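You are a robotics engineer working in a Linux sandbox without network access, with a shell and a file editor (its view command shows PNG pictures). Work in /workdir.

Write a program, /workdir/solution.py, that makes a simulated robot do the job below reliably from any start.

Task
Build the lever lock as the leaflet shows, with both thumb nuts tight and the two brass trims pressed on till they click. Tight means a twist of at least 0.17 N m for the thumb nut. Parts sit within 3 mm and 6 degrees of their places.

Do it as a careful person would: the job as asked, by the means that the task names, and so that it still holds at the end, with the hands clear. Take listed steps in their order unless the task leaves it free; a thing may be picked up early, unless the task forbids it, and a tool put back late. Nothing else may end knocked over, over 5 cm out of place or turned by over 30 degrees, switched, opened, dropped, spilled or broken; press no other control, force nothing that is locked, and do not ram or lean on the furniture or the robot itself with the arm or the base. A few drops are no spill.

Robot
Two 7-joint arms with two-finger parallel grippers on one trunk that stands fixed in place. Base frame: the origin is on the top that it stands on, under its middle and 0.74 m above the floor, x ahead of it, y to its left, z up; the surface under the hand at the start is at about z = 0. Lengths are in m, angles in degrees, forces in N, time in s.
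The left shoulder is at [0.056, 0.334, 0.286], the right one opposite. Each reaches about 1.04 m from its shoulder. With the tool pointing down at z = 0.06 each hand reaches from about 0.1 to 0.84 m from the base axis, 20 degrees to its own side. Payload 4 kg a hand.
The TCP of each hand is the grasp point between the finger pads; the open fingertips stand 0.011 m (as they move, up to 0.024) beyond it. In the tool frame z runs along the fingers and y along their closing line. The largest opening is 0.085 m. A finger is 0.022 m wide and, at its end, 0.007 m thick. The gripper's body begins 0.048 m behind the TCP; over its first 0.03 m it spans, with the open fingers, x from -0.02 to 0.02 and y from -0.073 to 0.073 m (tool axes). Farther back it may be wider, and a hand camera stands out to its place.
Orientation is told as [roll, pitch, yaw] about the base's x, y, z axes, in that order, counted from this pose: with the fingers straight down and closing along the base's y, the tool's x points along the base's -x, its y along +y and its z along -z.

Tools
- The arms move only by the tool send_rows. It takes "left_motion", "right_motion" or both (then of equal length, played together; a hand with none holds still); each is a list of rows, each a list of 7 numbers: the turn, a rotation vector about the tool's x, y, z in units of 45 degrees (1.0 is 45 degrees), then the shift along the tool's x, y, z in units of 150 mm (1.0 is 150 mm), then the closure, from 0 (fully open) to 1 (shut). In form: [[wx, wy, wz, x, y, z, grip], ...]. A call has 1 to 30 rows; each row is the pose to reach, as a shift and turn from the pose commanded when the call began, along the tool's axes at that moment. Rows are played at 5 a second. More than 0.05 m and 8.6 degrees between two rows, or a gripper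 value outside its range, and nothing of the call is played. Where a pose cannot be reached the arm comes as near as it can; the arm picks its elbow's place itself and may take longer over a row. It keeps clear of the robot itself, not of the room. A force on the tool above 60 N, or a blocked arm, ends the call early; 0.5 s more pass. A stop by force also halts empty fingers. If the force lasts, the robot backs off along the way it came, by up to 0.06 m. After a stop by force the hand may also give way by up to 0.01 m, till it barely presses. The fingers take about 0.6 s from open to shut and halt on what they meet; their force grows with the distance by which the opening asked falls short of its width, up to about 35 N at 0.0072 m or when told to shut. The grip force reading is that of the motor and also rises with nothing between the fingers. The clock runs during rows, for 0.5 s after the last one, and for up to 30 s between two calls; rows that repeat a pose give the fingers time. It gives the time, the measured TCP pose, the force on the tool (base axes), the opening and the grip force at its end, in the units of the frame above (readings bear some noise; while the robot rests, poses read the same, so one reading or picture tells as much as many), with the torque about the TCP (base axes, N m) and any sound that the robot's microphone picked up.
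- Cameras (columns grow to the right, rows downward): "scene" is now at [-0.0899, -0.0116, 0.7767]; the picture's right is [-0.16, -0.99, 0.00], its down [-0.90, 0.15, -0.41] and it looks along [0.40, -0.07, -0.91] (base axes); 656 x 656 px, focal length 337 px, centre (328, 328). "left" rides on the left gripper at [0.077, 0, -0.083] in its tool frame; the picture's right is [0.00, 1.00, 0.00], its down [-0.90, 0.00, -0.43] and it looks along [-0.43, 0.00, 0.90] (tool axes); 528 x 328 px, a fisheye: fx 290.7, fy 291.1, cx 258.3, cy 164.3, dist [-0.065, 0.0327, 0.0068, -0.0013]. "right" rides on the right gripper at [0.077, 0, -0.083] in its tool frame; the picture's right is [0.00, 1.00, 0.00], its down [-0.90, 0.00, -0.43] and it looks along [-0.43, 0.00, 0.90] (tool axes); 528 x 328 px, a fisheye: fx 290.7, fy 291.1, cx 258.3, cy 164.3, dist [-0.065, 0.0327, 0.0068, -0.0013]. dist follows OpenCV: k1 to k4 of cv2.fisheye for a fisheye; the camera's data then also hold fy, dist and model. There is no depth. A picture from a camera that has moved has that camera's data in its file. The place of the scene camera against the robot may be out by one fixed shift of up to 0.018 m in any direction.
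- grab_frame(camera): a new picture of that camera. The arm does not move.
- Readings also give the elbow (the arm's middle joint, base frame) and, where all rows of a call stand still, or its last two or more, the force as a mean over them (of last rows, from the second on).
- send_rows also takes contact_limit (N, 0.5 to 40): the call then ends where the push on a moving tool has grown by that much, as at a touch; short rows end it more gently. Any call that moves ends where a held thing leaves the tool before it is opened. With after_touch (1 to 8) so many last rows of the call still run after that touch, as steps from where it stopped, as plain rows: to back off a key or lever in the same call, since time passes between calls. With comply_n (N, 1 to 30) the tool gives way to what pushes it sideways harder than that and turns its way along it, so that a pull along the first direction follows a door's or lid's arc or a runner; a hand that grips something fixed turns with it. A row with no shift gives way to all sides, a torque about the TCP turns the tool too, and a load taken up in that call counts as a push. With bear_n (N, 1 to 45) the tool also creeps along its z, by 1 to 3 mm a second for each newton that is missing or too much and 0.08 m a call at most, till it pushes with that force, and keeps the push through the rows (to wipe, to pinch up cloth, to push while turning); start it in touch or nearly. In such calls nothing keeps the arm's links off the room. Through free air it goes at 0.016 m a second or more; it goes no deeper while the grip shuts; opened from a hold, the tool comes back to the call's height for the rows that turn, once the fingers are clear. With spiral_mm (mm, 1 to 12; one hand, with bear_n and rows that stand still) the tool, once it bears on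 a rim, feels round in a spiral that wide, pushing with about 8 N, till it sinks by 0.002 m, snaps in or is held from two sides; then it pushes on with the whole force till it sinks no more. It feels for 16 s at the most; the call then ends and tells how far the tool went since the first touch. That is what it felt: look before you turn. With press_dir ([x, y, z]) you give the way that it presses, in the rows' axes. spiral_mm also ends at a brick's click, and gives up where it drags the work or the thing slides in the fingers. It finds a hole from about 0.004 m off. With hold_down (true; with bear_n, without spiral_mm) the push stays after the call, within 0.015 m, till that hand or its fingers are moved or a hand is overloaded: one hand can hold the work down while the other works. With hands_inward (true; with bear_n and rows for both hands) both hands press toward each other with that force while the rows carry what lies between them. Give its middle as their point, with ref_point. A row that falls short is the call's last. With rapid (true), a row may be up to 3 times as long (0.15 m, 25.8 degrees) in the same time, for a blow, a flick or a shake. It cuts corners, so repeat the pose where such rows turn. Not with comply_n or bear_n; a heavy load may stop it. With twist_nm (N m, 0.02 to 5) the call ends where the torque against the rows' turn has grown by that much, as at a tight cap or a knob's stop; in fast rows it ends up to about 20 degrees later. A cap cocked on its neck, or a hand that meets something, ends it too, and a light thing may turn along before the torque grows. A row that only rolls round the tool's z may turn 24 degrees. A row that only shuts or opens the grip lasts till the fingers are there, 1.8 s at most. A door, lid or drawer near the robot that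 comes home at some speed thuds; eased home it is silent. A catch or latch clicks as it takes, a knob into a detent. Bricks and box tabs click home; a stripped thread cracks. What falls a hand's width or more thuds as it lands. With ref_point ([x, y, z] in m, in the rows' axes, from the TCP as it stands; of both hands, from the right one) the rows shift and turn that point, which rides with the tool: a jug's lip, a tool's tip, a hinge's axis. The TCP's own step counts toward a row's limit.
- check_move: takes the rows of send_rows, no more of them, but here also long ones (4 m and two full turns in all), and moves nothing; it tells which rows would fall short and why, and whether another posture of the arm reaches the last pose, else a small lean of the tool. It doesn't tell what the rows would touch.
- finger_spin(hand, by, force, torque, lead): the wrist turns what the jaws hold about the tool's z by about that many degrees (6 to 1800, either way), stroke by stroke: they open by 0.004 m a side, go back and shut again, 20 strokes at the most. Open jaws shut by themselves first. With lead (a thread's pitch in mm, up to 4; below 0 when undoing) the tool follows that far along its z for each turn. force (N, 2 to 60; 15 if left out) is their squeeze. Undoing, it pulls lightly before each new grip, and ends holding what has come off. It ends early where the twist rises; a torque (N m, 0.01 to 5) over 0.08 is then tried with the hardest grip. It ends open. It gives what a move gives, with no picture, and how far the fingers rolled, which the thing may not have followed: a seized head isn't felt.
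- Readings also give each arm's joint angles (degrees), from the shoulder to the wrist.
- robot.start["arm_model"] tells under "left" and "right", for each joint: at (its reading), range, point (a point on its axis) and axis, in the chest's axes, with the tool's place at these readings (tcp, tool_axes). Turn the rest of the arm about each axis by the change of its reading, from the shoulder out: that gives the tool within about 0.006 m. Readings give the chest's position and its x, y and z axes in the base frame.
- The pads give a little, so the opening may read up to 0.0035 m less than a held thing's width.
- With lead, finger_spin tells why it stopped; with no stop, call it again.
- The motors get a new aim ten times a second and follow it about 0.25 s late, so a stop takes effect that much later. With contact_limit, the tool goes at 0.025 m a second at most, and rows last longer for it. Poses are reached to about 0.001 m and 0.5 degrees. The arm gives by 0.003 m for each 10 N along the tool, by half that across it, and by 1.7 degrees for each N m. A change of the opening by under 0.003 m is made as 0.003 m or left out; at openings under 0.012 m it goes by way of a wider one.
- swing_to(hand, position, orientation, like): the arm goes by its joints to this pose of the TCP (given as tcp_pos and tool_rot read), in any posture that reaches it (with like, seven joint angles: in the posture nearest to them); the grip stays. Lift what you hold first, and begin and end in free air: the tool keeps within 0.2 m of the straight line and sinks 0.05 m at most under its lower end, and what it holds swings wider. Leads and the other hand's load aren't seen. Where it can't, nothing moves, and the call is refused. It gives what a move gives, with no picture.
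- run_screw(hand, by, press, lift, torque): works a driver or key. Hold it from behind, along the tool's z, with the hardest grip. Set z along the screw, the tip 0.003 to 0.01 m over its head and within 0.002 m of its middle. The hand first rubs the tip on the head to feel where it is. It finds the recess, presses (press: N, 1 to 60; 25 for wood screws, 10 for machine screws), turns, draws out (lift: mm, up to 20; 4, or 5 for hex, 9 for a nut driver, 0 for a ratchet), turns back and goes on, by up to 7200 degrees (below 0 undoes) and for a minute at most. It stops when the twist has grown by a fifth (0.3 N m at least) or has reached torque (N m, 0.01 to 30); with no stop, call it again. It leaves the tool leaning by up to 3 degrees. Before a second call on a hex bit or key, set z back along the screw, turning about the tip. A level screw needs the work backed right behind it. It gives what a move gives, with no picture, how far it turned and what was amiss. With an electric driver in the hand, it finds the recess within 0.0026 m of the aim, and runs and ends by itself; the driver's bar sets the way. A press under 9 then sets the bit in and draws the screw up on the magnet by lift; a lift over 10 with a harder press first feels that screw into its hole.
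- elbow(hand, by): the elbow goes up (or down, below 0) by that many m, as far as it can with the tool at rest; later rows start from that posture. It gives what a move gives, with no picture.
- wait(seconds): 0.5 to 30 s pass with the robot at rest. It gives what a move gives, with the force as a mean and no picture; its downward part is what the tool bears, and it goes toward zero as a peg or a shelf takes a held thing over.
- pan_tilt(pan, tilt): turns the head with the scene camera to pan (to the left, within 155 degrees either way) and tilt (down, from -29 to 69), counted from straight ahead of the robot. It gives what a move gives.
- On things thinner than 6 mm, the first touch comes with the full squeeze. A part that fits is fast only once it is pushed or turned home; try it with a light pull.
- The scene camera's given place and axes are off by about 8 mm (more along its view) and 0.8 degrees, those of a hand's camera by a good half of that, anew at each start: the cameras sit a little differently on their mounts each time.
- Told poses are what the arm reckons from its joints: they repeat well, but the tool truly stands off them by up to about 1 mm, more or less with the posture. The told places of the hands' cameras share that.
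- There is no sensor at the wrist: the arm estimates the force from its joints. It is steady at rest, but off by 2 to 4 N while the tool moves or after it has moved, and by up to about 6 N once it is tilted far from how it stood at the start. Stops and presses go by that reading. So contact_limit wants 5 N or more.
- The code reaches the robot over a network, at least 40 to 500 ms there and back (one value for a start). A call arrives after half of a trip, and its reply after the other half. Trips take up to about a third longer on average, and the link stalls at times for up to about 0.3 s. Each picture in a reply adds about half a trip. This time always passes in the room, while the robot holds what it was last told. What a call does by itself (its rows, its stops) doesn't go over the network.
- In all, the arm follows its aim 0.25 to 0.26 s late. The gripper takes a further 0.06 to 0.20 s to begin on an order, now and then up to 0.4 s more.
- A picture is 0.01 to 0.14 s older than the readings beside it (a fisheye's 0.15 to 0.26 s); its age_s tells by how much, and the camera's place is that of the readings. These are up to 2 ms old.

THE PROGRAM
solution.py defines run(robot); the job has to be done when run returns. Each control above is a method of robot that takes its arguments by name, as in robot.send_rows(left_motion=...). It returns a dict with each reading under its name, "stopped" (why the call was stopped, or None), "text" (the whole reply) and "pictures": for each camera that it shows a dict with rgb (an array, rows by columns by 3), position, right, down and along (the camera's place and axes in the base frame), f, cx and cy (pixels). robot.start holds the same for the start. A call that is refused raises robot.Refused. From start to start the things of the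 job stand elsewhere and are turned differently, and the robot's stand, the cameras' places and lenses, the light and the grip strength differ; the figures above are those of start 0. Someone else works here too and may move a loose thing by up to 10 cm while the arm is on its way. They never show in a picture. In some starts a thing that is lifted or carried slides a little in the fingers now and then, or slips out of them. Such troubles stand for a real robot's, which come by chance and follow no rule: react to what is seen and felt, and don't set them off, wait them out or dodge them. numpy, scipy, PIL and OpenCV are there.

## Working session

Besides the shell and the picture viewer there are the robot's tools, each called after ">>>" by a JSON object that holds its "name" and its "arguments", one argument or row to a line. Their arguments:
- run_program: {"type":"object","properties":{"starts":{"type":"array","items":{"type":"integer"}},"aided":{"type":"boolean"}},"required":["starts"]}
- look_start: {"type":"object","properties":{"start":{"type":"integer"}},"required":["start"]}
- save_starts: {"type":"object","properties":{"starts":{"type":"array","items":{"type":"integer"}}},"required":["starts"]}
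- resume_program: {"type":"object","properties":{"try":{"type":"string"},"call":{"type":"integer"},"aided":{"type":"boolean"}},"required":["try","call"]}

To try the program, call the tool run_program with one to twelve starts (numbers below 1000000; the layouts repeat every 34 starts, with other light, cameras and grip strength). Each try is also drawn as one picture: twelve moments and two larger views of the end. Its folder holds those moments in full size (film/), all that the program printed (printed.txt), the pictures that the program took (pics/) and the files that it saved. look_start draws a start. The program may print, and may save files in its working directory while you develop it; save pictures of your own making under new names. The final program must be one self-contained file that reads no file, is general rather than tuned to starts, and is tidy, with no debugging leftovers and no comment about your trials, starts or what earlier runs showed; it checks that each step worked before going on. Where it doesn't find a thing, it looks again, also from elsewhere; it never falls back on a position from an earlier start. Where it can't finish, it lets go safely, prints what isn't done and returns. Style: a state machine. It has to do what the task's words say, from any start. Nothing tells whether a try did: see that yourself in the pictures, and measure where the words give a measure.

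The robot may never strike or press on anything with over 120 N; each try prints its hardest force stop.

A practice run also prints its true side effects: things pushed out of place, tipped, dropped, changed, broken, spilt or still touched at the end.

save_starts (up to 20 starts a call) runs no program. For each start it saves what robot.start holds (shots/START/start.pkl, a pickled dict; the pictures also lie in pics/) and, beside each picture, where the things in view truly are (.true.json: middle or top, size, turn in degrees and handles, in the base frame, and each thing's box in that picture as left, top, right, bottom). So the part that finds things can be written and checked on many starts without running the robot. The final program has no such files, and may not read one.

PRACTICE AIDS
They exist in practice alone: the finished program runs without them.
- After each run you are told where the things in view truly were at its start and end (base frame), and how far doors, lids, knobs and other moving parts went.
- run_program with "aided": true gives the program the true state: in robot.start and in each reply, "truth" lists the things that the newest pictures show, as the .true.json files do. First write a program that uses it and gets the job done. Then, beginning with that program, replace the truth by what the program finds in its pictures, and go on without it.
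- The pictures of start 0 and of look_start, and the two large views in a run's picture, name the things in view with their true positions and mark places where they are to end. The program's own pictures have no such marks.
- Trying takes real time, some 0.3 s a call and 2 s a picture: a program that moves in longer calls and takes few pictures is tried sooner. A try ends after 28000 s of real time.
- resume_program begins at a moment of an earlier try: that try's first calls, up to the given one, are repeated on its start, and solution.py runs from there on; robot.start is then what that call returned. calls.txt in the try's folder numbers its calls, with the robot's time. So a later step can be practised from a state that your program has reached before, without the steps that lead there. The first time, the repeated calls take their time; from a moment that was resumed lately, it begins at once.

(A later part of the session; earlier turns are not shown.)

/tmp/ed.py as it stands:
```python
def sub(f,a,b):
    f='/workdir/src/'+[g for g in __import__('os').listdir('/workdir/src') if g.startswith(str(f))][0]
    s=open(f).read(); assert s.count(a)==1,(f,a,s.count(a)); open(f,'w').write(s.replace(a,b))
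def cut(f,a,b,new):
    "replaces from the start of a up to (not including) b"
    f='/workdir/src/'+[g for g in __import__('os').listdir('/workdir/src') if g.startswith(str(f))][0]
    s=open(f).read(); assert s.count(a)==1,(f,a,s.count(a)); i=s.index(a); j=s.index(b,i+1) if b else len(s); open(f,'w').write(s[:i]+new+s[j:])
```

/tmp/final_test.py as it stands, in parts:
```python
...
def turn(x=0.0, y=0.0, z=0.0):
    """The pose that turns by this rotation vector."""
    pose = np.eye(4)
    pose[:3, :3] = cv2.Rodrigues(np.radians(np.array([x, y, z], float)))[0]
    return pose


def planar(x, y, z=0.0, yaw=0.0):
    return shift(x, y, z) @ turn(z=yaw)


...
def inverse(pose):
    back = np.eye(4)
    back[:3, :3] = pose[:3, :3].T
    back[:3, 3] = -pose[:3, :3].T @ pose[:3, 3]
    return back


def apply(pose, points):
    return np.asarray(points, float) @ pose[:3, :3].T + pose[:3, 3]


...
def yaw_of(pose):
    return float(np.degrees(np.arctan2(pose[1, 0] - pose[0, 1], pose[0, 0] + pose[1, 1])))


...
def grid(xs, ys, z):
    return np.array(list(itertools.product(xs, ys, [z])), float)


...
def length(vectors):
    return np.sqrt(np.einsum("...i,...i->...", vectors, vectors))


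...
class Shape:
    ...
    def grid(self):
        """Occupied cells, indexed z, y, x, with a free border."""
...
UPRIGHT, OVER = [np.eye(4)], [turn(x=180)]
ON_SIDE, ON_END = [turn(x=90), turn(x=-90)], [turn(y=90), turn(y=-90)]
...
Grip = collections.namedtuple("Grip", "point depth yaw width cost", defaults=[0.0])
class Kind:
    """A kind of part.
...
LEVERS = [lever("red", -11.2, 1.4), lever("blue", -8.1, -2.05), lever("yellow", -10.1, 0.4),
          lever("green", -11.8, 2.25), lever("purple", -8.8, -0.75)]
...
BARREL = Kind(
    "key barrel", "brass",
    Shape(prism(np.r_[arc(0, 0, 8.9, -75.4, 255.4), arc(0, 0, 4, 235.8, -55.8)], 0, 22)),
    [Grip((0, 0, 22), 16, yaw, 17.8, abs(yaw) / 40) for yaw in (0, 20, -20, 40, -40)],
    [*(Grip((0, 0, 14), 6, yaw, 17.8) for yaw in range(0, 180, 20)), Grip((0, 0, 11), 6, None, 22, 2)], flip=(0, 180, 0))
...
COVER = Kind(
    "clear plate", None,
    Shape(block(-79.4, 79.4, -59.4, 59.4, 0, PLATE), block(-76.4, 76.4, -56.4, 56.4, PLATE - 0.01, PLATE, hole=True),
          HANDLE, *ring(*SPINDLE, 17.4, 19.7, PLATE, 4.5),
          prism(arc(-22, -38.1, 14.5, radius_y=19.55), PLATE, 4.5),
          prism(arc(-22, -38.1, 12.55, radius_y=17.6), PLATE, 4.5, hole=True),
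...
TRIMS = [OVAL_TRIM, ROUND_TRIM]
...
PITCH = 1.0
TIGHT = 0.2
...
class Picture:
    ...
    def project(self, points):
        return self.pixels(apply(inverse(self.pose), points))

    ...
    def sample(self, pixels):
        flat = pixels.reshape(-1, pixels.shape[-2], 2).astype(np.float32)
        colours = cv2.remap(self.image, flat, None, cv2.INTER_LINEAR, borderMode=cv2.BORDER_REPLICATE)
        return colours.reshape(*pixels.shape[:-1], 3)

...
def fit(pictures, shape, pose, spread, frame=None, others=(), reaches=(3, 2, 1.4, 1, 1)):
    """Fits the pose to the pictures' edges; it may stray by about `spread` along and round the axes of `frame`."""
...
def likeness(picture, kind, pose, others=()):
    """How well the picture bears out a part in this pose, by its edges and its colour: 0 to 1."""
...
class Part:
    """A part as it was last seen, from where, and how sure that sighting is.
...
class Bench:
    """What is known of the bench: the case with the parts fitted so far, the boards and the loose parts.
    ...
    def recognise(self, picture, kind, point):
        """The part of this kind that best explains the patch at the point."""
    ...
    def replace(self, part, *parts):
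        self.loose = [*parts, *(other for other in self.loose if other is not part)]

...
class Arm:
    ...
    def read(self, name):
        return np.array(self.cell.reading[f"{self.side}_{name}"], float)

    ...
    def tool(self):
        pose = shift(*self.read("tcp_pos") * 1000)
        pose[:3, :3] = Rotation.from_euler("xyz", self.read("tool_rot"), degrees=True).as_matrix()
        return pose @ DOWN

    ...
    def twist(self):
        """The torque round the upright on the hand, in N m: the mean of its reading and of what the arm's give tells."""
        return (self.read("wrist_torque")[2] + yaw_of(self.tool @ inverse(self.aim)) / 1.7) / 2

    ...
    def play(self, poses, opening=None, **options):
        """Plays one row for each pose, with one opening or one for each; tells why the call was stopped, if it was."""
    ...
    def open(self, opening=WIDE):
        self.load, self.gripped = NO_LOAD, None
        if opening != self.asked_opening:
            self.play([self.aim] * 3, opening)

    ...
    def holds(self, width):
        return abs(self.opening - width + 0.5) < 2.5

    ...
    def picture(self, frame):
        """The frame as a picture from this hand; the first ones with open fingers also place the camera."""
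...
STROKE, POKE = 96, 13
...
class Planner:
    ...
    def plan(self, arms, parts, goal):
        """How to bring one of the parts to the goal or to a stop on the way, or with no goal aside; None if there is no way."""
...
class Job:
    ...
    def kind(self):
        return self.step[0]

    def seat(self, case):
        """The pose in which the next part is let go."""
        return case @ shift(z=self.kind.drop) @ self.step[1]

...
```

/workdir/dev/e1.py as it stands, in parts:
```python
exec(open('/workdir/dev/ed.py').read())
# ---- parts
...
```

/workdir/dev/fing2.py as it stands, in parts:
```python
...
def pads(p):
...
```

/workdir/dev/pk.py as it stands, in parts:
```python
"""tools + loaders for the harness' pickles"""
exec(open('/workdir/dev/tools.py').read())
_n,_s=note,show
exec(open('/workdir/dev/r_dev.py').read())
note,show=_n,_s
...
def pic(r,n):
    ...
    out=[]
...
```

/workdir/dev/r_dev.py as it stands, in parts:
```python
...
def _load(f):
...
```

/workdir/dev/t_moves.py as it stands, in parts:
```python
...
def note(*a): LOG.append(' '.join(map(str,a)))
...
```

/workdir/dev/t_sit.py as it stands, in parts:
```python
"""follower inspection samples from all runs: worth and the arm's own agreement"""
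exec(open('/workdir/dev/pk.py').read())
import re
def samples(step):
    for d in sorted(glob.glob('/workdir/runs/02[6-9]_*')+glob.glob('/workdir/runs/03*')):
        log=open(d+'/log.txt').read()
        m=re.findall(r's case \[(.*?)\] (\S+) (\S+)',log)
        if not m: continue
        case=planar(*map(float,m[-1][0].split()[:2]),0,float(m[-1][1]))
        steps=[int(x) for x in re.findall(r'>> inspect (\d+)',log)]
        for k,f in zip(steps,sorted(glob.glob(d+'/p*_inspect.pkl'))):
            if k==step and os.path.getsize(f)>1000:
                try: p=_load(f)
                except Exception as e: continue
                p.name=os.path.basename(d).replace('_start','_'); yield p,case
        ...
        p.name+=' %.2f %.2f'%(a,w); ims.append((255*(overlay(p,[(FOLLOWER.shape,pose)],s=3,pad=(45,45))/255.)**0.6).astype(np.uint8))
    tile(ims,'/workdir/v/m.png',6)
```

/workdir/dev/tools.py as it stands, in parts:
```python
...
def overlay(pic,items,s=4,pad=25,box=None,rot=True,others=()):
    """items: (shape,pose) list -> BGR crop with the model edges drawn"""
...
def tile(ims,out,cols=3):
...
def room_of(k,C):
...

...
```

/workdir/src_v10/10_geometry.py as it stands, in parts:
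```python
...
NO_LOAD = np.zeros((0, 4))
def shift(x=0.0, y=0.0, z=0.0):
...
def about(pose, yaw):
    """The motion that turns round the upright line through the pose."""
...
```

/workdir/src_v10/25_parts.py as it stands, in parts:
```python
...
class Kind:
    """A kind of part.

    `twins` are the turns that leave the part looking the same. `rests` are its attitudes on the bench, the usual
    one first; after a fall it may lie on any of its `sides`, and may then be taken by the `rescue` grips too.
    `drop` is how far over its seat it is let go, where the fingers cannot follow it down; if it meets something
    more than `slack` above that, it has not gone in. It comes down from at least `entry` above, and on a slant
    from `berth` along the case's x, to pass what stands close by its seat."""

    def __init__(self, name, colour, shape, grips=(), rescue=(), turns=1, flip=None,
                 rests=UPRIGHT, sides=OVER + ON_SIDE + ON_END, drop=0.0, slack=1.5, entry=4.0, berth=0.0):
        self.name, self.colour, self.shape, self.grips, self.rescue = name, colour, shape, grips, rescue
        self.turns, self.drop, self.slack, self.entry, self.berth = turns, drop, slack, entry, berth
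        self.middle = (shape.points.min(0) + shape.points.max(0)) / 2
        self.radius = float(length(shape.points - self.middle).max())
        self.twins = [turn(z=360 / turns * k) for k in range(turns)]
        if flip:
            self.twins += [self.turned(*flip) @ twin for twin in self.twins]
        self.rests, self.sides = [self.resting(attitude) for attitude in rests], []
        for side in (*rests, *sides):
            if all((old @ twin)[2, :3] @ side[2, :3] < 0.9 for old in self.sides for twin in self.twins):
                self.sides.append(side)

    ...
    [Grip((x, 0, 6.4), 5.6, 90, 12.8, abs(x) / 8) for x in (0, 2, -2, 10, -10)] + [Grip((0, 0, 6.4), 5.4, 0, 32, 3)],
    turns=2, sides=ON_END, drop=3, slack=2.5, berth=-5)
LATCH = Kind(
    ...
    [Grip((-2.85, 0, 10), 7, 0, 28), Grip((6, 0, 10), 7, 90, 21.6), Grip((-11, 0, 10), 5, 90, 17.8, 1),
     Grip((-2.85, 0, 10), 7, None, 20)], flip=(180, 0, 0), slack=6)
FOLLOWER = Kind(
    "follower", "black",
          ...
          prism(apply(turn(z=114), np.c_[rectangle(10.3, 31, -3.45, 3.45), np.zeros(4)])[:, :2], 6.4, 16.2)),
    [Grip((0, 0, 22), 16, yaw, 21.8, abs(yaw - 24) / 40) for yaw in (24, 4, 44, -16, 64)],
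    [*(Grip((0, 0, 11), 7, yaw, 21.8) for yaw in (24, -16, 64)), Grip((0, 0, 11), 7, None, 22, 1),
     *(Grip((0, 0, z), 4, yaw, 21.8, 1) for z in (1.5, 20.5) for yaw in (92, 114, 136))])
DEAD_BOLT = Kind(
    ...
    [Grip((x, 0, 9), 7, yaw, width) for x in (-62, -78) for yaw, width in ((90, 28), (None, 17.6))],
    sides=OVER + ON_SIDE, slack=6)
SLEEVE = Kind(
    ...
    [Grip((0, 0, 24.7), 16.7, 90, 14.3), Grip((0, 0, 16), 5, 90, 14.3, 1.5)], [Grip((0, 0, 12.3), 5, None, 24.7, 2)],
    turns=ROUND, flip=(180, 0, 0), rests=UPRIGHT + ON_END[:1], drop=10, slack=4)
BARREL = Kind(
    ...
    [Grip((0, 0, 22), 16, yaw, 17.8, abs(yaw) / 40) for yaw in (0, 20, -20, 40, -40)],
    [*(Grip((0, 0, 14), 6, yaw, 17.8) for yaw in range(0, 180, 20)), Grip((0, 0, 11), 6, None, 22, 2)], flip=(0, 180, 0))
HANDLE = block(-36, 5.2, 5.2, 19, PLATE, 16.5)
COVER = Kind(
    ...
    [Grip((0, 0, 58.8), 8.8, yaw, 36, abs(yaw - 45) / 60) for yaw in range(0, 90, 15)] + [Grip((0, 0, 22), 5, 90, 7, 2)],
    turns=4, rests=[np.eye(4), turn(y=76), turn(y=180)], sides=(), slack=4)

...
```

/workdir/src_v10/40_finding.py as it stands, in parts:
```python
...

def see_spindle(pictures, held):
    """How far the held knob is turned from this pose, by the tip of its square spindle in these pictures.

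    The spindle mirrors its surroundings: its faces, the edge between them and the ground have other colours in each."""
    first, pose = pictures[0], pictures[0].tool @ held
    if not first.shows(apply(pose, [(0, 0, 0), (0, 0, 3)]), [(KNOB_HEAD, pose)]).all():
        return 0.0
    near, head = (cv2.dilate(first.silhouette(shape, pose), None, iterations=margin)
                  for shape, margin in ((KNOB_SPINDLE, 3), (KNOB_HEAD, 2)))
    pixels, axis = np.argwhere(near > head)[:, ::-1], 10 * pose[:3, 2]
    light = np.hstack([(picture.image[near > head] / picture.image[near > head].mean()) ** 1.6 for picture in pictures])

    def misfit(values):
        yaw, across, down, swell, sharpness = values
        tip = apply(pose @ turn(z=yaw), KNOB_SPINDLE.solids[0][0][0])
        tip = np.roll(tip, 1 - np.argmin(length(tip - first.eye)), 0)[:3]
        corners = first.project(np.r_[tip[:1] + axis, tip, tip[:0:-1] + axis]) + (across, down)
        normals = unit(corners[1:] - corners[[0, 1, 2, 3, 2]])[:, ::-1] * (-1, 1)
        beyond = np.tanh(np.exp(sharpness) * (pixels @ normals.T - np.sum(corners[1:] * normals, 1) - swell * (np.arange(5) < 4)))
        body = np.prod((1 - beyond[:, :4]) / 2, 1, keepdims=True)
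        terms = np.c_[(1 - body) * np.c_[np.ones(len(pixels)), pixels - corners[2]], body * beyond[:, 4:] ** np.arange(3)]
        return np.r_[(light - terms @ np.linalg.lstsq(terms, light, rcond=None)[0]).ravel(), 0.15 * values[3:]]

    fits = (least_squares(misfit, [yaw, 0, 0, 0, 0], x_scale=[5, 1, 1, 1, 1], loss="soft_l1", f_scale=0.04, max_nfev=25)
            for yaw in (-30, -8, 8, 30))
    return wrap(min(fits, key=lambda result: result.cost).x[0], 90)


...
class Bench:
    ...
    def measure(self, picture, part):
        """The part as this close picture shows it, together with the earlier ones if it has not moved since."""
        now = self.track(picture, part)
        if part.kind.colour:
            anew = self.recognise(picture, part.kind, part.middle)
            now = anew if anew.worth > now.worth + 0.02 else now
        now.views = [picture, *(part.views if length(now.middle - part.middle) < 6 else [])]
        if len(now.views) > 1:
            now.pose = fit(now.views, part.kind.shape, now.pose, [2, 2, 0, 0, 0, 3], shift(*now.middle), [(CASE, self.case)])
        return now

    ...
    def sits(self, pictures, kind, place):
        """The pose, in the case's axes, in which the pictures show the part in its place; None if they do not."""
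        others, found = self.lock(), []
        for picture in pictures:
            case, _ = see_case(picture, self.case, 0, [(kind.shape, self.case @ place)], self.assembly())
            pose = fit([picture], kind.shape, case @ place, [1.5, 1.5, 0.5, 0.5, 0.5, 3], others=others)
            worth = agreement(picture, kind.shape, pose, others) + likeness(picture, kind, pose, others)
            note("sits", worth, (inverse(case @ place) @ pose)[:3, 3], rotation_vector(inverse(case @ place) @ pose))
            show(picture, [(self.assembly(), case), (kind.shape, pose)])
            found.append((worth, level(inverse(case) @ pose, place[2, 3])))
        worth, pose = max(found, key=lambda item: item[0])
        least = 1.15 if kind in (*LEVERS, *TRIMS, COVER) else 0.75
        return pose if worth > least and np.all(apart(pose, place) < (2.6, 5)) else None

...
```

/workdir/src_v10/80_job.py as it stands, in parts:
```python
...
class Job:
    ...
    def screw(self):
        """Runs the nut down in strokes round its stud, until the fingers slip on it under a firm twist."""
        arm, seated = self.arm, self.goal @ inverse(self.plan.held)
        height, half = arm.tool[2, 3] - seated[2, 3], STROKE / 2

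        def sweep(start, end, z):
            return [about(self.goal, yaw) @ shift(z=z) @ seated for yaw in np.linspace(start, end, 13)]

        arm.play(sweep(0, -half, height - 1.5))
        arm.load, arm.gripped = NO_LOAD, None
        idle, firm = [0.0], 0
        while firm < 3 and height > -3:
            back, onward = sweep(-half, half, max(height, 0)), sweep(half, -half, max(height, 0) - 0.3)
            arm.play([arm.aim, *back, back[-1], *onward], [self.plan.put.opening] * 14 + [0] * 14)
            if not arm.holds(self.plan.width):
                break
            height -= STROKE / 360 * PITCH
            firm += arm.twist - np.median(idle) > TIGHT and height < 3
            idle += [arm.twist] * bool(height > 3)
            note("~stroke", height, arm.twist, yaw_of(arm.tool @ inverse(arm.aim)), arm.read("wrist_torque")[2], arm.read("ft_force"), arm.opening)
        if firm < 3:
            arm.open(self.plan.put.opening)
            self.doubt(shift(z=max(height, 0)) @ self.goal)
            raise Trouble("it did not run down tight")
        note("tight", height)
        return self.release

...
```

```bash
cd /workdir && cat > dev/t_slot.py <<'EOF'
exec(open('/workdir/dev/pk.py').read())
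import re
def slotted(picture, pose):
    turns = [pose @ turn(z=yaw) for yaw in range(0, 360, 3)]
    colours = picture.sample(picture.project(np.array([apply(turned, grid((-1.5, 0, 1.5), (-5.5, -6.5, -7.5), 22)) for turned in turns])))
    odd=length(colours - np.median(colours, 0)).mean(1)
    k=np.argmax(odd); rest=np.roll(odd,-k)[15:-15].max()
    return turns[k], odd[k], rest
rows=[]
for d in sorted(glob.glob('/workdir/runs/02[6-9]_*')+glob.glob('/workdir/runs/03*')):
    log=open(d+'/log.txt').read()
    m=re.findall(r's case \[(.*?)\] (\S+) (\S+)',log)
    if not m: continue
    case=planar(*map(float,m[-1][0].split()[:2]),0,float(m[-1][1]))
    steps=[int(x) for x in re.findall(r'>> approach (\d+)\n(?:(?!.*>>).*\n)*?.*(?:close look|hidden)',log)]
    for k,f in zip(steps,sorted(glob.glob(d+'/p*_approach.pkl'))):
        if k!=12: continue
        try: p=_load(f)
        except Exception: continue
        p.name=os.path.basename(d).replace('_start','_')
        b=Bench(case,room_of(0,case)); b.rate=lambda pic,kind,pose:Part(kind,pose,likeness(pic,kind,pose),pic.eye)
        z=p.tool[:3,2]; pt=p.tool[:3,3]+z*(p.tool[2,3]-11)/-z[2]
        part=b.recognise(p,BARREL,pt)
        if part.worth<0.45: print(p.name,'no',part.worth); continue
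        new,o,rest=slotted(p,part.pose); new2=fit([p],BARREL.shape,new,[2,2,0,0,0,3])
        rows.append((abs(yaw_of(inverse(part.pose)@new2)),o/rest,p,part.pose,new2,yaw_of(inverse(new)@new2)))
rows.sort(key=lambda r:-r[0]); print(len(rows),[round(r[0],1) for r in rows]); print(sorted(round(r[1],1) for r in rows)); print(np.std([r[5] for r in rows]))
ims=[]
for r in rows[:12]+sorted(rows,key=lambda r:r[1])[:6]:
    r[2].name+=' %.0f %.1f'%r[:2]; ims.append(overlay(r[2],[(BARREL.shape,r[4])],s=4,pad=(32,32)))
tile(ims,'/workdir/v/m.png',6)
EOF
OMP_NUM_THREADS=1 python dev/t_slot.py
```

```text
028_235 no 0.38381075859069824
030_309 no 0.4353640079498291
122 [177.5, 136.2, 126.0, 122.2, 120.0, 103.5, 101.8, 96.6, 96.1, 40.6, 40.4, 39.0, 39.0, 38.5, 37.9, 32.3, 30.1, 12.9, 11.3, 9.5, 8.8, 5.9, 5.0, 4.9, 3.9, 3.6, 3.2, 2.7, 2.5, 1.9, 1.9, 1.9, 1.8, 1.4, 1.3, 1.3, 1.3, 1.3, 1.1, 1.1, 1.1, 1.1, 1.1, 1.0, 0.8, 0.8, 0.8, 0.8, 0.8, 0.8, 0.8, 0.7, 0.6, 0.6, 0.6, 0.6, 0.6, 0.6, 0.6, 0.6, 0.6, 0.5, 0.5, 0.5, 0.5, 0.5, 0.5, 0.5, 0.4, 0.4, 0.3, 0.3, 0.3, 0.3, 0.3, 0.3, 0.3, 0.3, 0.3, 0.3, 0.3, 0.3, 0.2, 0.2, 0.2, 0.2, 0.2, 0.2, 0.2, 0.2, 0.2, 0.2, 0.2, 0.2, 0.2, 0.2, 0.2, 0.2, 0.1, 0.1, 0.1, 0.1, 0.1, 0.1, 0.1, 0.1, 0.1, 0.1, 0.1, 0.1, 0.1, 0.1, 0.1, 0.1, 0.1, 0.0, 0.0, 0.0, 0.0, 0.0, 0.0, 0.0]
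[np.float32(1.0), np.float32(1.0), np.float32(1.0), np.float32(1.0), np.float32(1.0), np.float32(1.0), np.float32(1.4), np.float32(1.5), np.float32(1.7), np.float32(1.8), np.float32(2.2), np.float32(2.7), np.float32(2.9), np.float32(2.9), np.float32(2.9), np.float32(2.9), np.float32(3.0), np.float32(3.1), np.float32(3.2), np.float32(3.2), np.float32(3.5), np.float32(3.5), np.float32(3.5), np.float32(3.6), np.float32(3.9), np.float32(3.9), np.float32(3.9), np.float32(4.3), np.float32(4.4), np.float32(4.5), np.float32(4.6), np.float32(5.0), np.float32(5.1), np.float32(5.2), np.float32(5.2), np.float32(5.3), np.float32(5.5), np.float32(5.7), np.float32(5.8), np.float32(5.8), np.float32(5.9), np.float32(6.1), np.float32(6.2), np.float32(7.6), np.float32(8.0), np.float32(8.2), np.float32(8.4), np.float32(8.5), np.float32(8.9), np.float32(9.0), np.float32(9.1), np.float32(9.1), np.float32(9.1), np.float32(9.7), np.float32(9.7), np.float32(9.8), np.float32(10.1), np.float32(10.3), np.float32(10.4), np.float32(10.6), np.float32(10.6), np.float32(11.7), np.float32(11.8), np.float32(12.1), np.float32(12.2), np.float32(12.3), np.float32(12.4), np.float32(12.8), np.float32(13.6), np.float32(13.6), np.float32(14.0), np.float32(14.1), np.float32(14.1), np.float32(14.3), np.float32(14.4), np.float32(14.7), np.float32(15.0), np.float32(15.2), np.float32(15.3), np.float32(15.6), np.float32(16.0), np.float32(16.4), np.float32(16.8), np.float32(17.5), np.float32(17.8), np.float32(18.2), np.float32(18.5), np.float32(20.0), np.float32(20.2), np.float32(20.4), np.float32(20.6), np.float32(21.0), np.float32(21.6), np.float32(21.9), np.float32(22.1), np.float32(22.4), np.float32(22.6), np.float32(24.3), np.float32(25.8), np.float32(25.9), np.float32(26.4), np.float32(26.7), np.float32(27.6), np.float32(27.9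), np.float32(28.1), np.float32(28.5), np.float32(28.7), np.float32(28.8), np.float32(32.4), np.float32(37.0), np.float32(37.1), np.float32(40.3), np.float32(41.6), np.float32(41.7), np.float32(50.7), np.float32(50.9), np.float32(53.2), np.float32(54.7), np.float32(55.6), np.float32(62.0), np.float32(68.5), np.float32(92.1)]
1.142029081138365
```

View /workdir/v/m.png

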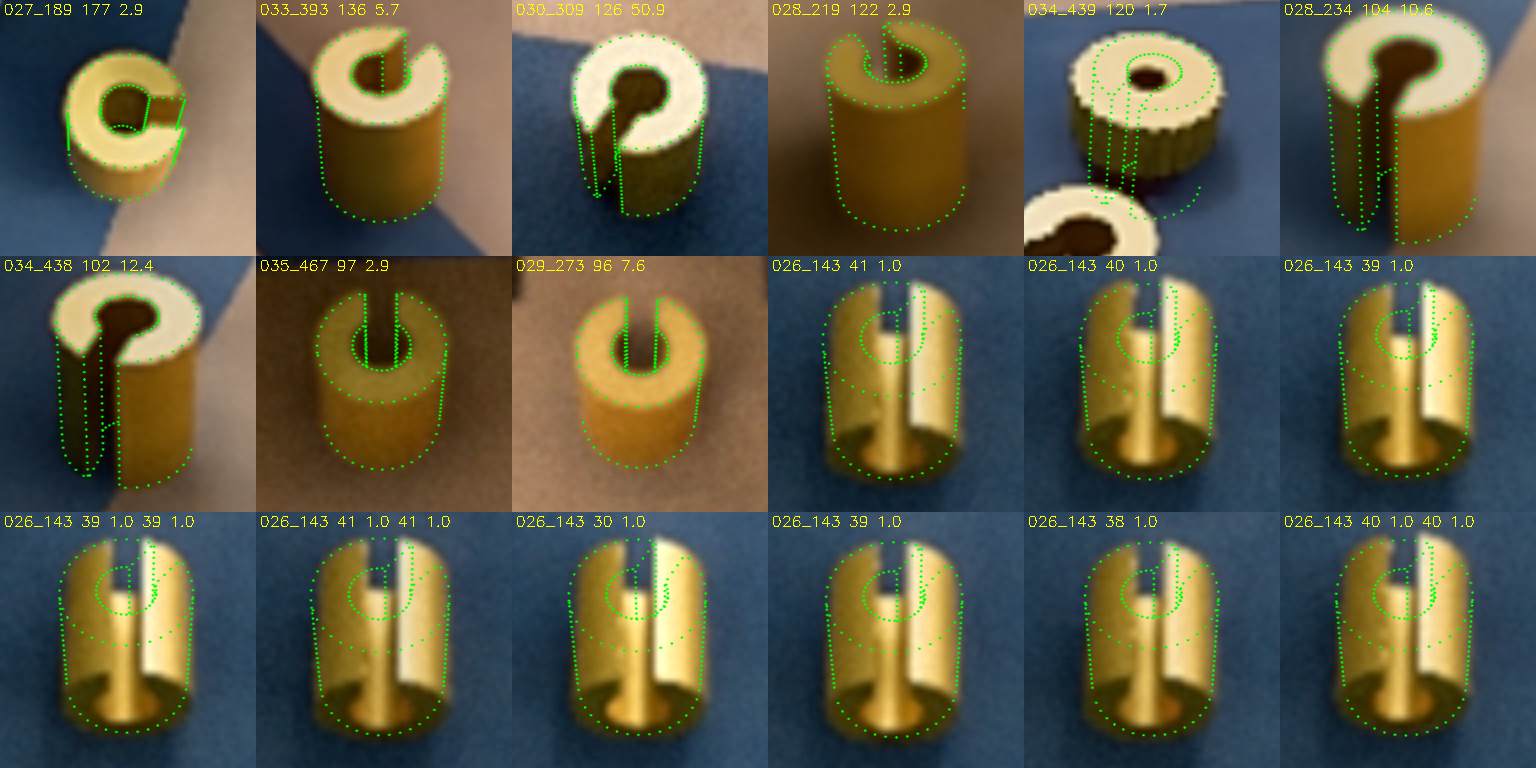

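```bash
cd /workdir && cat dev/ed.py && grep -n "STROKE\|def strokes" -r src | head; sed -n 1,302p src/70_planning.py
```

```text
def sub(f,a,b):
    f='/workdir/src/'+[g for g in __import__('os').listdir('/workdir/src') if g.startswith(str(f))][0]
    s=open(f).read(); assert s.count(a)==1,(f,a,s.count(a)); open(f,'w').write(s.replace(a,b))
def cut(f,a,b,new):
    "replaces from the start of a up to (not including) b"
    f='/workdir/src/'+[g for g in __import__('os').listdir('/workdir/src') if g.startswith(str(f))][0]
    s=open(f).read(); assert s.count(a)==1,(f,a,s.count(a)); i=s.index(a); j=s.index(b,i+1) if b else len(s); open(f,'w').write(s[:i]+new+s[j:])
src/80_job.py:362:        height, half = arm.tool[2, 3] - seated[2, 3], STROKE / 2
src/80_job.py:375:            height -= STROKE / 360 * PITCH
src/70_planning.py:15:STROKE, POKE = 96, 13
src/70_planning.py:84:def strokes(nut, tool):
src/70_planning.py:86:    return [about(nut, share * STROKE) @ tool for share in (-0.5, 0, 0.5)]


# ----------------------------------------------------------------------------------------------
# Choosing how to hold a part so that it can be both taken and put in its place
# ----------------------------------------------------------------------------------------------

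# Ways to hold a part, as arrays: the tool's poses in the part's axes, the part's widths, the costs,
# and numbers that are alike where the tool is turned alike.
Holds = collections.namedtuple("Holds", "tools widths costs attitudes")
Stand = collections.namedtuple("Stand", "cost tool opening pose")
Plan = collections.namedtuple("Plan", "cost part arm held width take put final")

LEANS = [0, *(sign * lean for lean in (5, 10, 15, 20, *range(28, 180, 8)) for sign in (1, -1))]
STEEPEST = 60.5
STROKE, POKE = 96, 13


def holds_from(rows):
    tools, widths, costs = map(np.array, zip(*rows))
    _, attitudes = np.unique(np.round(tools[:, :3, :3] * 50).astype(int).reshape(-1, 9), axis=0, return_inverse=True)
    return Holds(tools, widths, costs, attitudes.ravel())


@functools.cache
def holds_of(kind, rescue=False):
    """All ways to hold the part; those that have less of it between the pads cost more."""
    rows = []
    for grip, side, lean in itertools.product([*kind.grips, *kind.rescue * rescue], (-90, 90)[:1 + kind.turns % 2], LEANS):
        closing = turn(y=90) if grip.yaw is None else turn(z=grip.yaw)
        tool = shift(*grip.point) @ closing @ tool_at((0, 0, 0), side, lean)
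        acrosses = (0, 4, -4, 7.5, -7.5, 9, -9)[:7 if rescue or kind in LEVERS else 5]
        for (rank, share), across in itertools.product(enumerate((1, 0.78, 0.57, 0.42, 0.25)), acrosses):
            if grip.depth * share > 2:
                rows.append((tool @ shift(across, 0, grip.depth * share - tip_depth(grip.width)), grip.width,
                             grip.cost + 0.6 * rank + abs(across) / 5 + 4 * (kind is KNOB and lean < -10)))
    return holds_from(rows)


def way_out(tool):
    """The steepest direction in which the pads slide off what they hold."""
    return unit(UP - tool[:3, 1] * tool[2, 1])


def backed(tool, distance):
    return shift(*way_out(tool) * distance) @ tool


def swung(start, end):
    """The shortest turn from one direction to another."""
    return turn(*unit(np.cross(start, end) + (1e-9, 0, 0)) * np.degrees(np.arccos(np.clip(start @ end, -1, 1))))


def load_of(kind, held):
    """Balls round a part that is held in this pose of the tool's axes."""
    box = np.array(list(itertools.product(*np.linspace(kind.shape.points.min(0), kind.shape.points.max(0), 3).T)))
    return np.c_[apply(held, box), np.full(len(box), 4)]


@functools.cache
def outer_faces(kind):
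    """The faces of the part's hull, each as its normal divided by its distance from the centre of mass."""
    planes = np.unique(ConvexHull(kind.shape.points - kind.shape.centre).equations.round(3), axis=0)
    return planes[:, :3] / -planes[:, 3:]


def tumbles(kind, tool, width, tried):
    """Ways to let go of a part that is held so: the directions in its axes that point down, the heights and the costs.

    What counts most is how near to a good rest the part will topple. Directions near the `tried` ones cost more."""
    good = np.array([-(rest @ twin)[2, :3] for rest in kind.rests[:None if kind in (KEY, KNOB) else 1] for twin in kind.twins])
    slants = [(turn(z=yaw) @ turn(y=slant))[:3, 2] for slant in (25, 42, 55) for yaw in range(0, 360, 45)]
    downs = np.r_[[good[np.argmax(good @ tool[:3, 2])]], np.array([UP, *slants]) @ tool[:3, :3].T]
    faces, landed = outer_faces(kind), downs[:, None] + 0.13 * np.r_[np.eye(3), -np.eye(3)]
    for _ in range(6):
        landed = unit(faces[np.argmax(landed @ faces.T, -1)])
    part, hand = ((points @ downs.T).max(0) for points in (kind.shape.points, apply(tool, hand_corners(width + 10))))
    heights, upright = np.maximum(0, 0.8 + hand - part), downs @ tool[:3, 2]
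    costs = 12 * np.arccos(np.clip((landed @ good.T).max(-1), -1, 1)).mean(1) + 2 * np.arccos(np.clip((downs @ good.T).max(1), -1, 1))
    costs += 4 * sum(downs @ old > 0.96 for old in tried)
    usable = (upright > 0.52) & (np.ptp(kind.shape.points @ downs.T, axis=0) < 100)
    return downs, heights, np.where(usable, costs + heights / 3 + 2 * (1 - upright), np.inf)


def strokes(nut, tool):
    """The poses between which the tool turns to run the nut down."""
    return [about(nut, share * STROKE) @ tool for share in (-0.5, 0, 0.5)]


def strain(limb, tool):
    """The cost of the arm's posture at this tool pose."""
    bend = limb.bend(tool)
    if not 22 < bend < 146:
        return np.inf
    roll, across = abs(limb.sketch(tool)[6]), length(tool[:2, 3] - limb.shoulder[:2] * (1, -1))
    cost = max(0, 45 - bend) / 15 + max(0, bend - 135) / 10 + roll / 400 + max(0, roll - 150) / 8
    return cost + np.interp(across, (80, 140, 280), (12, 1.4, 0))


class Site:
    """A pose at which a part is to be taken or put, among the things round it.

    At its `seat` in the lock a steep slant costs more, and a nut needs room for the hand's strokes.
    Only the holds with the indices `among` are thought of. In a tight spot the fingers may come down `askew`,
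    opened wider, and turn the part by that angle as they shut. Their closing line may slope by the sine `roll`.
    Tool poses near the `failed` ones cost more. The pads open by `play` more than the part's width as they pass it."""

    def __init__(self, room, kind, pose, things, holds, failed, seat=False, among=slice(None), askew=0, roll=0.6, play=1.5):
        self.room, self.kind, self.pose, self.holds, self.failed, self.seat = room, kind, pose, holds, failed, seat
        self.around, self.owns, self.play = Relief(apply(pose, kind.middle), things), {}, play
        self.wider, pose = round(26 * np.tan(np.radians(abs(askew)))), about(pose @ shift(*kind.middle), askew) @ pose
        self.poses, self.strains = pose @ np.array(kind.twins), {}
        slants = np.full((len(holds.costs), len(self.poses)), np.inf)
        if not askew or self.around.headroom(apply(pose, 0.8 * kind.shape.points + 0.2 * kind.middle)) > 0:
            slants[among] = self._slants(self.poses @ holds.tools[among, None], holds.widths[among, None] + self.wider, roll)
        self.costs = slants / 12 + (np.maximum(slants - 20, 0) / 6 if seat else 0) + np.sqrt(abs(askew)) / 2
        self.floors = self.costs.min(1)
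        self.fingers, self.reaches = functools.cache(self._fingers), functools.cache(self._reaches)

    def _own_room(self, points, way=UP):
        """How far the points could go on against this direction before one of them meets the part itself."""
        key = tuple(np.round(way * 30))
        if key not in self.owns:
            frame = shift(z=300) @ swung(way, UP) @ shift(*-apply(self.pose, self.kind.middle))
            self.owns[key] = frame, Relief(frame[:3, 3] * 0, [(self.kind.shape, frame @ self.pose)])
        frame, relief = self.owns[key]
        return relief.headroom(apply(frame, points))

    def _slants(self, tools, widths, roll):
        """How much each of these tool poses slants, the closing line's slope counted in; infinite where it is of no use."""
        slants, slopes = np.degrees(np.arccos(np.clip(-tools[..., 2, 2], -1, 1))), np.abs(tools[..., 2, 1])
        usable = (slants <= STEEPEST) & (slopes < roll)
        for width in np.unique(widths):
            some = usable & (widths == width)
            near, clear = (hand_corners(width + play) @ tools[some][:, :3, :3].transpose(0, 2, 1) + tools[some][:, None, :3, 3]
                           for play in (1.5, self.play))
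            usable[some] = (self.around.headroom(near) > 0) & ((self._own_room(clear) > 0) | (slopes[some] > 0.03))
        return np.where(usable, slants + 20 * slopes, np.inf)

    def _fingers(self, hold, twin):
        """The cost of the cramped room that the fingers have here, and how far to open them; None if they have none."""
        tool, width = self.poses[twin] @ self.holds.tools[hold], self.holds.widths[hold] + self.wider
        way = way_out(tool)
        if self._own_room(apply(tool, hand_points(width + self.play)), way) < 0:
            return None
        for cost, spare, margin in ((0, 10, 3), (0.3, 6, 2.5), (0.8, 4.5, 1.5), (1.6, 4, 0.5), (3, 3, 0), (6, 1, 0)):
            points = apply(tool, hand_points(width - self.wider, width + spare))
            swept = points + np.arange(0, 61 if way[2] < 0.999 else 1, 10)[:, None, None] * way
            if self.around.headroom(swept, margin).min() > 0.4 and self._own_room(points[-2 * len(FINGER_BODY.points):], way) > 0:
                if self.room.clearance(points[::7]) > margin:
                    cost += sum(3 for old in self.failed if np.all(apart(old, tool) < (8, 12)))
                    return cost, max(width + max(spare, 3), 12.5)
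        return None

    def _reaches(self, limb, hold, twin):
        """Whether the arm can come down here."""
        tool = self.poses[twin] @ self.holds.tools[hold]
        turns = strokes(self.poses[twin], tool) if self.seat and self.kind is NUT else []
        way = [backed(tool, 45), tool] if abs(tool[2, 1]) > 0.05 else [tool]
        return bool(self.room.stance(limb, [raised(way[0], load_of(self.kind, inverse(self.holds.tools[hold]))), *way, *turns]))

    def stand(self, arm, hold, limit=np.inf):
        """The best way under the limit for this arm to stand here with the hold of this index; None if there is none."""
        best, twins = None, np.flatnonzero(self.costs[hold] < limit)
        attitudes = {twin: (arm.side, twin, self.holds.attitudes[hold]) for twin in twins}
        for twin, attitude in attitudes.items():
            if attitude not in self.strains:
                self.strains[attitude] = strain(arm.limb, self.poses[twin] @ self.holds.tools[hold])
        for cost, twin in sorted((self.costs[hold, twin] + self.strains[attitudes[twin]], twin) for twin in twins):
            if cost < limit and (room := self.fingers(hold, twin)) and cost + room[0] < limit:
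                if self.reaches(arm.limb, hold, twin):
                    limit = cost + room[0]
                    best = Stand(limit, self.poses[twin] @ self.holds.tools[hold], room[1], self.poses[twin])
                else:
                    self.strains[attitudes[twin]] = np.inf
        return best

    def handy(self, arms):
        """Indices of the holds that can be used here, as far as the tool's attitude tells."""
        holds, found = np.argsort(self.holds.costs + self.floors)[:np.isfinite(self.floors).sum()], set()
        for hold, attitude in zip(holds, self.holds.attitudes[holds]):
            if attitude not in found and any(self.stand(arm, hold) for arm in arms):
                found.add(attitude)
        return holds[np.isin(self.holds.attitudes[holds], list(found))]


def best_plan(arms, part, here, there, limit=np.inf):
    """The cheapest way under the limit for one arm to bring the part from one site to the other, or None."""
    best, holds = None, here.holds
    floors = holds.costs + here.floors + there.floors
    for hold in np.argsort(floors):
        if floors[hold] >= limit:
            break
        for arm in arms:
            put = there.stand(arm, hold, limit - holds.costs[hold] - here.floors[hold])
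            take = put and here.stand(arm, hold, limit - holds.costs[hold] - put.cost)
            if take:
                limit = holds.costs[hold] + take.cost + put.cost
                best = Plan(limit, part, arm, inverse(holds.tools[hold]), holds.widths[hold], take, put, there.seat)
    return best


class Planner:
    def __init__(self, bench):
        self.bench, self.failed, self.tumbled, self.begun = bench, [], [], 0.0

    def in_time(self, options, seconds):
        """The options that come up before the present plan has taken this long."""
        return itertools.takewhile(lambda _: time.process_time() < self.begun + seconds, options)

    def site(self, part, pose, holds=None, **options):
        return Site(self.bench.room, part.kind, pose, self.bench.things(part), holds or holds_of(part.kind), self.failed, **options)

    def free_spots(self, part):
        """Places on the bench where the part can be set down, those with most room and nearest the case first."""
        spots = apply(self.bench.case, grid(range(-400, 341, 30), range(-280, 181, 30), 0))
        things = [apply(self.bench.case, CASE.points[::5]), *(other.points for other in self.bench.loose if other is not part)]
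        room = self.bench.room
        gaps = np.min([cdist(spots[:, :2], np.concatenate(things)[:, :2]).min(1), room.workplace(spots),
                       room.robot(spots + 100 * UP) - 40], 0) - part.kind.radius
        covered = np.any([Delaunay(points[:, :2]).find_simplex(spots[:, :2]) >= 0 for points in things], 0)
        costs = length(spots - self.bench.case[:3, 3]) - 5 * np.minimum(gaps, 50)
        return spaced((spots[index] for index in np.argsort(costs) if gaps[index] > 12 and not covered[index]), 80)

    def stops(self, part, spot):
        """The poses in which the part can rest at this spot."""
        return [planar(*spot, yaw) @ rest for rest in part.kind.rests
                for yaw in range(0, 360 // (part.kind.turns if abs(rest[2, 2]) > 0.99 else 1), 45)]

    def plan(self, arms, parts, goal):
        """How to bring one of the parts to the goal or to a stop on the way, or with no goal aside; None if there is no way."""
        first, self.begun = parts[0], time.process_time()
        if goal is None or (first.strayed and first.kind not in (KEY, KNOB) and first.kind.tilt(first.pose) > 12):
            return self.rescue(arms, first)
        there = self.site(first, goal, seat=True)
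        best = self._cheapest(arms, [(part, self.site(part, part.pose)) for part in parts], there)
        if not best or best.take.opening < best.width + 3.5:
            skews = [(part, self.site(part, part.pose, askew=askew)) for askew in (12, -12, 24, -24, 36, -36)
                     for part in parts if part.kind.turns < ROUND or 10 < tilt_of(part.pose) < 170]
            best = self._cheapest(arms, skews, there, best)
        return best or self.rescue(arms, first)

    def _cheapest(self, arms, heres, there, best=None):
        for part, here in self.in_time(heres, 50):
            best = best_plan(arms, part, here, there, best.cost if best else np.inf) or best
        if best and (best.cost < 10 or len(heres) > 2):
            return best
        puts, limit = there.handy(arms), best.cost - 3 if best else np.inf
        for part, here in self.in_time(heres, 60):
            takes = here.handy(arms)
            for count, spot in enumerate(self.in_time(self.free_spots(part)[:24] if len(takes) and len(puts) else [], 60)):
                if best and count > 2 - len(heres):
                    break
                for stop in self.stops(part, spot):
                    second = best_plan(arms, part, self.site(part, stop, among=puts), there, limit)
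                    first = second and best_plan(arms, part, here, self.site(part, stop, among=takes), limit - second.cost)
                    if first:
                        best, limit = first, first.cost + second.cost - 1
        return best

    def stand(self, plan, pose, **options):
        """The stand for the plan's arm and hold with the part in this pose; None if there is none."""
        holds = holds_from([(inverse(plan.held), plan.width, 0)])
        return self.site(plan.part, pose, holds, play=4, **options).stand(plan.arm, 0)

    def rescue(self, arms, part):
        """How to take a part that lies badly and to let it go at a free spot, as near to upright as can be; or None."""
        holds, best, tried = holds_of(part.kind, rescue=True), None, set()
        ends = functools.cache(lambda hold: tumbles(part.kind, holds.tools[hold], holds.widths[hold], self.tumbled)[2].min())
        for askew in self.in_time((0, 15, -15, 30, -30), 100):
            here = self.site(part, part.pose, holds, askew=askew)
            floors = {hold: holds.costs[hold] + here.floors[hold] + ends(hold) for hold in np.flatnonzero(np.isfinite(here.floors))}
            for hold, arm in itertools.product(sorted(floors, key=floors.get), arms):
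                limit, attitude = best.cost if best else np.inf, (arm.side, holds.attitudes[hold])
                if floors[hold] >= limit or len(tried) > (8 if best else 40):
                    break
                if attitude not in tried and (take := here.stand(arm, hold, limit - holds.costs[hold] - ends(hold))):
                    tried.add(attitude)
                    best = self.way_down(Plan(holds.costs[hold] + take.cost, part, arm, inverse(holds.tools[hold]),
                                              holds.widths[hold], take, None, False), limit) or best
        return best

    def way_down(self, plan, limit=np.inf):
        """The plan changed so that it lets the held part go on the bench; None if that cannot be done under the limit."""
        kind, spots = plan.part.kind, self.free_spots(plan.part)[:6]
        for down, height, cost in sorted(zip(*tumbles(kind, inverse(plan.held), plan.width, self.tumbled)), key=lambda way: way[2]):
            for spot in spots if plan.cost + cost < limit else []:
                poses = (planar(*spot[:2], height, yaw) @ kind.resting(swung(down, -UP)) for yaw in range(0, 360, 45))
                if stands := [stand for pose in poses if (stand := self.stand(plan, pose, roll=0.85))]:
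                    return plan._replace(cost=plan.cost + cost, put=min(stands, key=lambda stand: stand.cost), final=False)
        return None

    def pokes(self, arms, part):
        """Arms and tool poses that have both fingertips on a fitted part, beside its hole; the best first."""
        top = *part.kind.middle[:2], part.kind.shape.high[2] + 1
        holds = holds_from([(tool_at(top, yaw, lean) @ shift(-11 * np.sign(lean), 0, -tip_depth(POKE)), POKE, 0)
                            for yaw in range(0, 360 // part.kind.turns, 30) for lean in LEANS[:11]])
        site = self.site(part, part.pose, holds)
        options = [(stand.cost + rank - tilt_of(stand.tool) / 4, arm, stand.tool) for rank, arm in enumerate(arms)
                   for hold in range(len(holds.costs)) if (stand := site.stand(arm, hold))]
        if not options:
            raise NoWay("no hand gets there to press")
        return [option[1:] for option in sorted(options, key=lambda option: option[0])]
```

```bash
cd /workdir && cp -r src src_v10_ 2>/dev/null; rm -rf src_v10_; python - <<'EOF'
exec(open('/workdir/dev/ed.py').read())
sub(25,'''    [Grip((0, 0, 22), 16, yaw, 21.8, abs(yaw - 24) / 40) for yaw in (24, 4, 44, -16, 64)],
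    [*(Grip((0, 0, 11), 7, yaw, 21.8) for yaw in (24, -16, 64)), Grip((0, 0, 11), 7, None, 22, 1),''',
'''    [Grip((0, 0, 22), 16, yaw, 21.8) for yaw in (45, 0)],
    [*(Grip((0, 0, 11), 7, yaw, 21.8) for yaw in (45, 0)), Grip((0, 0, 11), 7, None, 22, 1),''')
sub(25,'''FOLLOWER = Kind(''','''# The follower's hub has eight flats; taken across its corners it would roll between the pads.
FOLLOWER = Kind(''')
sub(25,'''    from `berth` along the case's x, to pass what stands close by its seat."""''',
'''    from `berth` along the case's x, to pass what stands close by its seat. A picture has to bear it out by
    `proof` for it to count as seated."""''')
sub(25,"entry=4.0, berth=0.0):","entry=4.0, berth=0.0, proof=1.15):")
sub(25,"self.turns, self.drop, self.slack, self.entry, self.berth = turns, drop, slack, entry, berth",
       "self.turns, self.drop, self.slack, self.entry, self.berth, self.proof = turns, drop, slack, entry, berth, proof")
sub(25,"slack=2.5, berth=-5)","slack=2.5, berth=-5, proof=0.75)")
sub(25,"flip=(180, 0, 0), slack=6)","flip=(180, 0, 0), slack=6, proof=0.95)")
sub(25,"for z in (1.5, 20.5) for yaw in (92, 114, 136))])","for z in (1.5, 20.5) for yaw in (92, 114, 136))], proof=0.95)")
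sub(25,"    sides=OVER + ON_SIDE, slack=6)","    sides=OVER + ON_SIDE, slack=6, proof=0.95)")
sub(25,"drop=10, slack=4)","drop=10, slack=4, proof=0.85)")
sub(25,"Grip((0, 0, 11), 6, None, 22, 2)], flip=(0, 180, 0))","Grip((0, 0, 11), 6, None, 22, 2)],\n    flip=(0, 180, 0), proof=0.95)")
sub(25,"turn(y=180)], sides=(), slack=4)","turn(y=180)], sides=(), slack=4, proof=0.85)")
sub(40,'''        least = 1.15 if kind in (*LEVERS, *TRIMS, COVER) else 0.75
        return pose if worth > least and''','''        return pose if worth > kind.proof and''')
sub(40,'''def see_spindle(''','''def see_slot(picture, pose):
    """The pose of the standing barrel, turned so that its slot lies where the picture shows the gap in its top."""
    turns = [pose @ turn(z=yaw) for yaw in range(0, 360, 3)]
    gap = grid((-1.5, 0, 1.5), (-5.5, -6.5, -7.5), BARREL.shape.high[2])
    colours = picture.sample(picture.project(np.array([apply(turned, gap) for turned in turns])))
    return fit([picture], BARREL.shape, turns[np.argmax(length(colours - np.median(colours, 0)).sum(1))], [2, 2, 0, 0, 0, 3])


def see_spindle(''')
sub(40,'''        now.views = [picture, *(part''','''        if part.kind is BARREL:
            now.pose = see_slot(picture, now.pose)
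        now.views = [picture, *(part''')
cut(80,'''        """Runs the nut down in strokes''','''        if firm < 3:''','''        """Runs the nut down in strokes round its stud, until the fingers slip on it under a firm twist.

        That twist rises and falls as the pads pass the nut's flats, so the last strokes end at different angles."""
        arm, seated = self.arm, self.goal @ inverse(self.plan.held)
        height, start, end = arm.tool[2, 3] - seated[2, 3], STROKE / 2, -STROKE / 2

        def sweep(first, last, z):
            return [about(self.goal, yaw) @ shift(z=z) @ seated for yaw in np.linspace(first, last, 13)]

        arm.play(sweep(0, end, height - 1.5))
        arm.load, arm.gripped = NO_LOAD, None
        idle, firm, cuts = [0.0], 0, itertools.cycle((0, 15, 7.5, 22.5))
        while firm < 3 and height > -4:
            back = sweep(end, start, max(height, 0))
            end = start - STROKE + next(cuts) * (height < 3)
            arm.play([arm.aim, *back, back[-1], *sweep(start, end, max(height, 0) - 0.3)], [self.plan.put.opening] * 14 + [0] * 14)
            if not arm.holds(self.plan.width):
                break
            height -= (start - end) / 360 * PITCH
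            firm += arm.twist - np.median(idle) > TIGHT and height < 3
            idle += [arm.twist] * bool(height > 3)
            note("~stroke", height, arm.twist, yaw_of(arm.tool @ inverse(arm.aim)), arm.read("wrist_torque")[2], arm.read("ft_force"), arm.opening)
''')
EOF
grep -n "high" src/20_shapes.py src/10_geometry.py | head; cat dev/t_plan.py | head -40
```

```text
src/10_geometry.py:163:        self.low, self.high = points.min(0), points.max(0)
src/10_geometry.py:190:            size = np.ceil((self.high - self.low) / self.CELL).astype(int) + 5
src/10_geometry.py:224:            a, b = (self.low - points) / way, (self.high - points) / way
exec(open('/workdir/dev/tools.py').read())
KINDS={K.name:K for K in [s[0] for s in STEPS]+BOARDS}
class A: pass
def setup(k):
    d=pickle.load(open(f'/workdir/dev/bench/{k}.pkl','rb')); C=d['case']; b=Bench(C,room_of(k,C))
    b.loose=[Part(KINDS[n],T,w) for n,T,w,_ in d['loose']]
    for K,T,t in true_poses(k):
        if K in (SPRING,BARREL,KEY) or (K is KNOB and t<5) or K in LEVERS:
            T=shift(z=-apply(T,K.shape.points)[:,2].min())@T if apply(T,K.shape.points)[:,2].min()<2 else T
            b.loose=[p for p in b.loose if p.kind is not K]+[Part(K,T)]
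    s=pickle.load(open(f'/workdir/shots/{k}/start.pkl','rb')); c=A(); c.arms=[]
    for h in ('left','right'):
        a=A(); a.side=h; a.limb=Limb(s['arm_model'][h],np.array(s['chest position'])); c.arms.append(a)
    return c,b
if __name__=='__main__':
  for k in (list(map(int,sys.argv[1:])) if sys.argv[1] not in 'ab' else range('ab'.index(sys.argv[1]),34,2)):
    c,b=setup(k); P=Planner(b); out=[]; t0=time.time()
    for K,G in STEPS:
        parts=b.of_kind(K)
        if parts:
            p=parts[0]; txt=''; t1=time.time()
            for _ in range(3):
                pl=P.plan(c.arms,parts,b.case@shift(z=K.drop)@G)
                if pl is None: txt+='NONE'; break
                txt+='%s%.0f/%.0f'%(pl.arm.side[0],pl.cost,180-tilt_of(pl.put.tool))
                p=pl.part
                if pl.final: break
                txt+='>'; p.pose=pl.put.pose
            if time.time()-t1>8: txt+='(%.0fs)'%(time.time()-t1)
            if 'NONE' in txt or 's' in txt or '>' in txt or pl.cost>5 or len(sys.argv)<3 and sys.argv[1] not in 'ab': out.append(K.name.replace(' lever','')+':'+txt)
            b.loose.remove(p)
        b.fitted.append((K,G))
    print(k,'%.0fs'%(time.time()-t0),*out,flush=True)
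```

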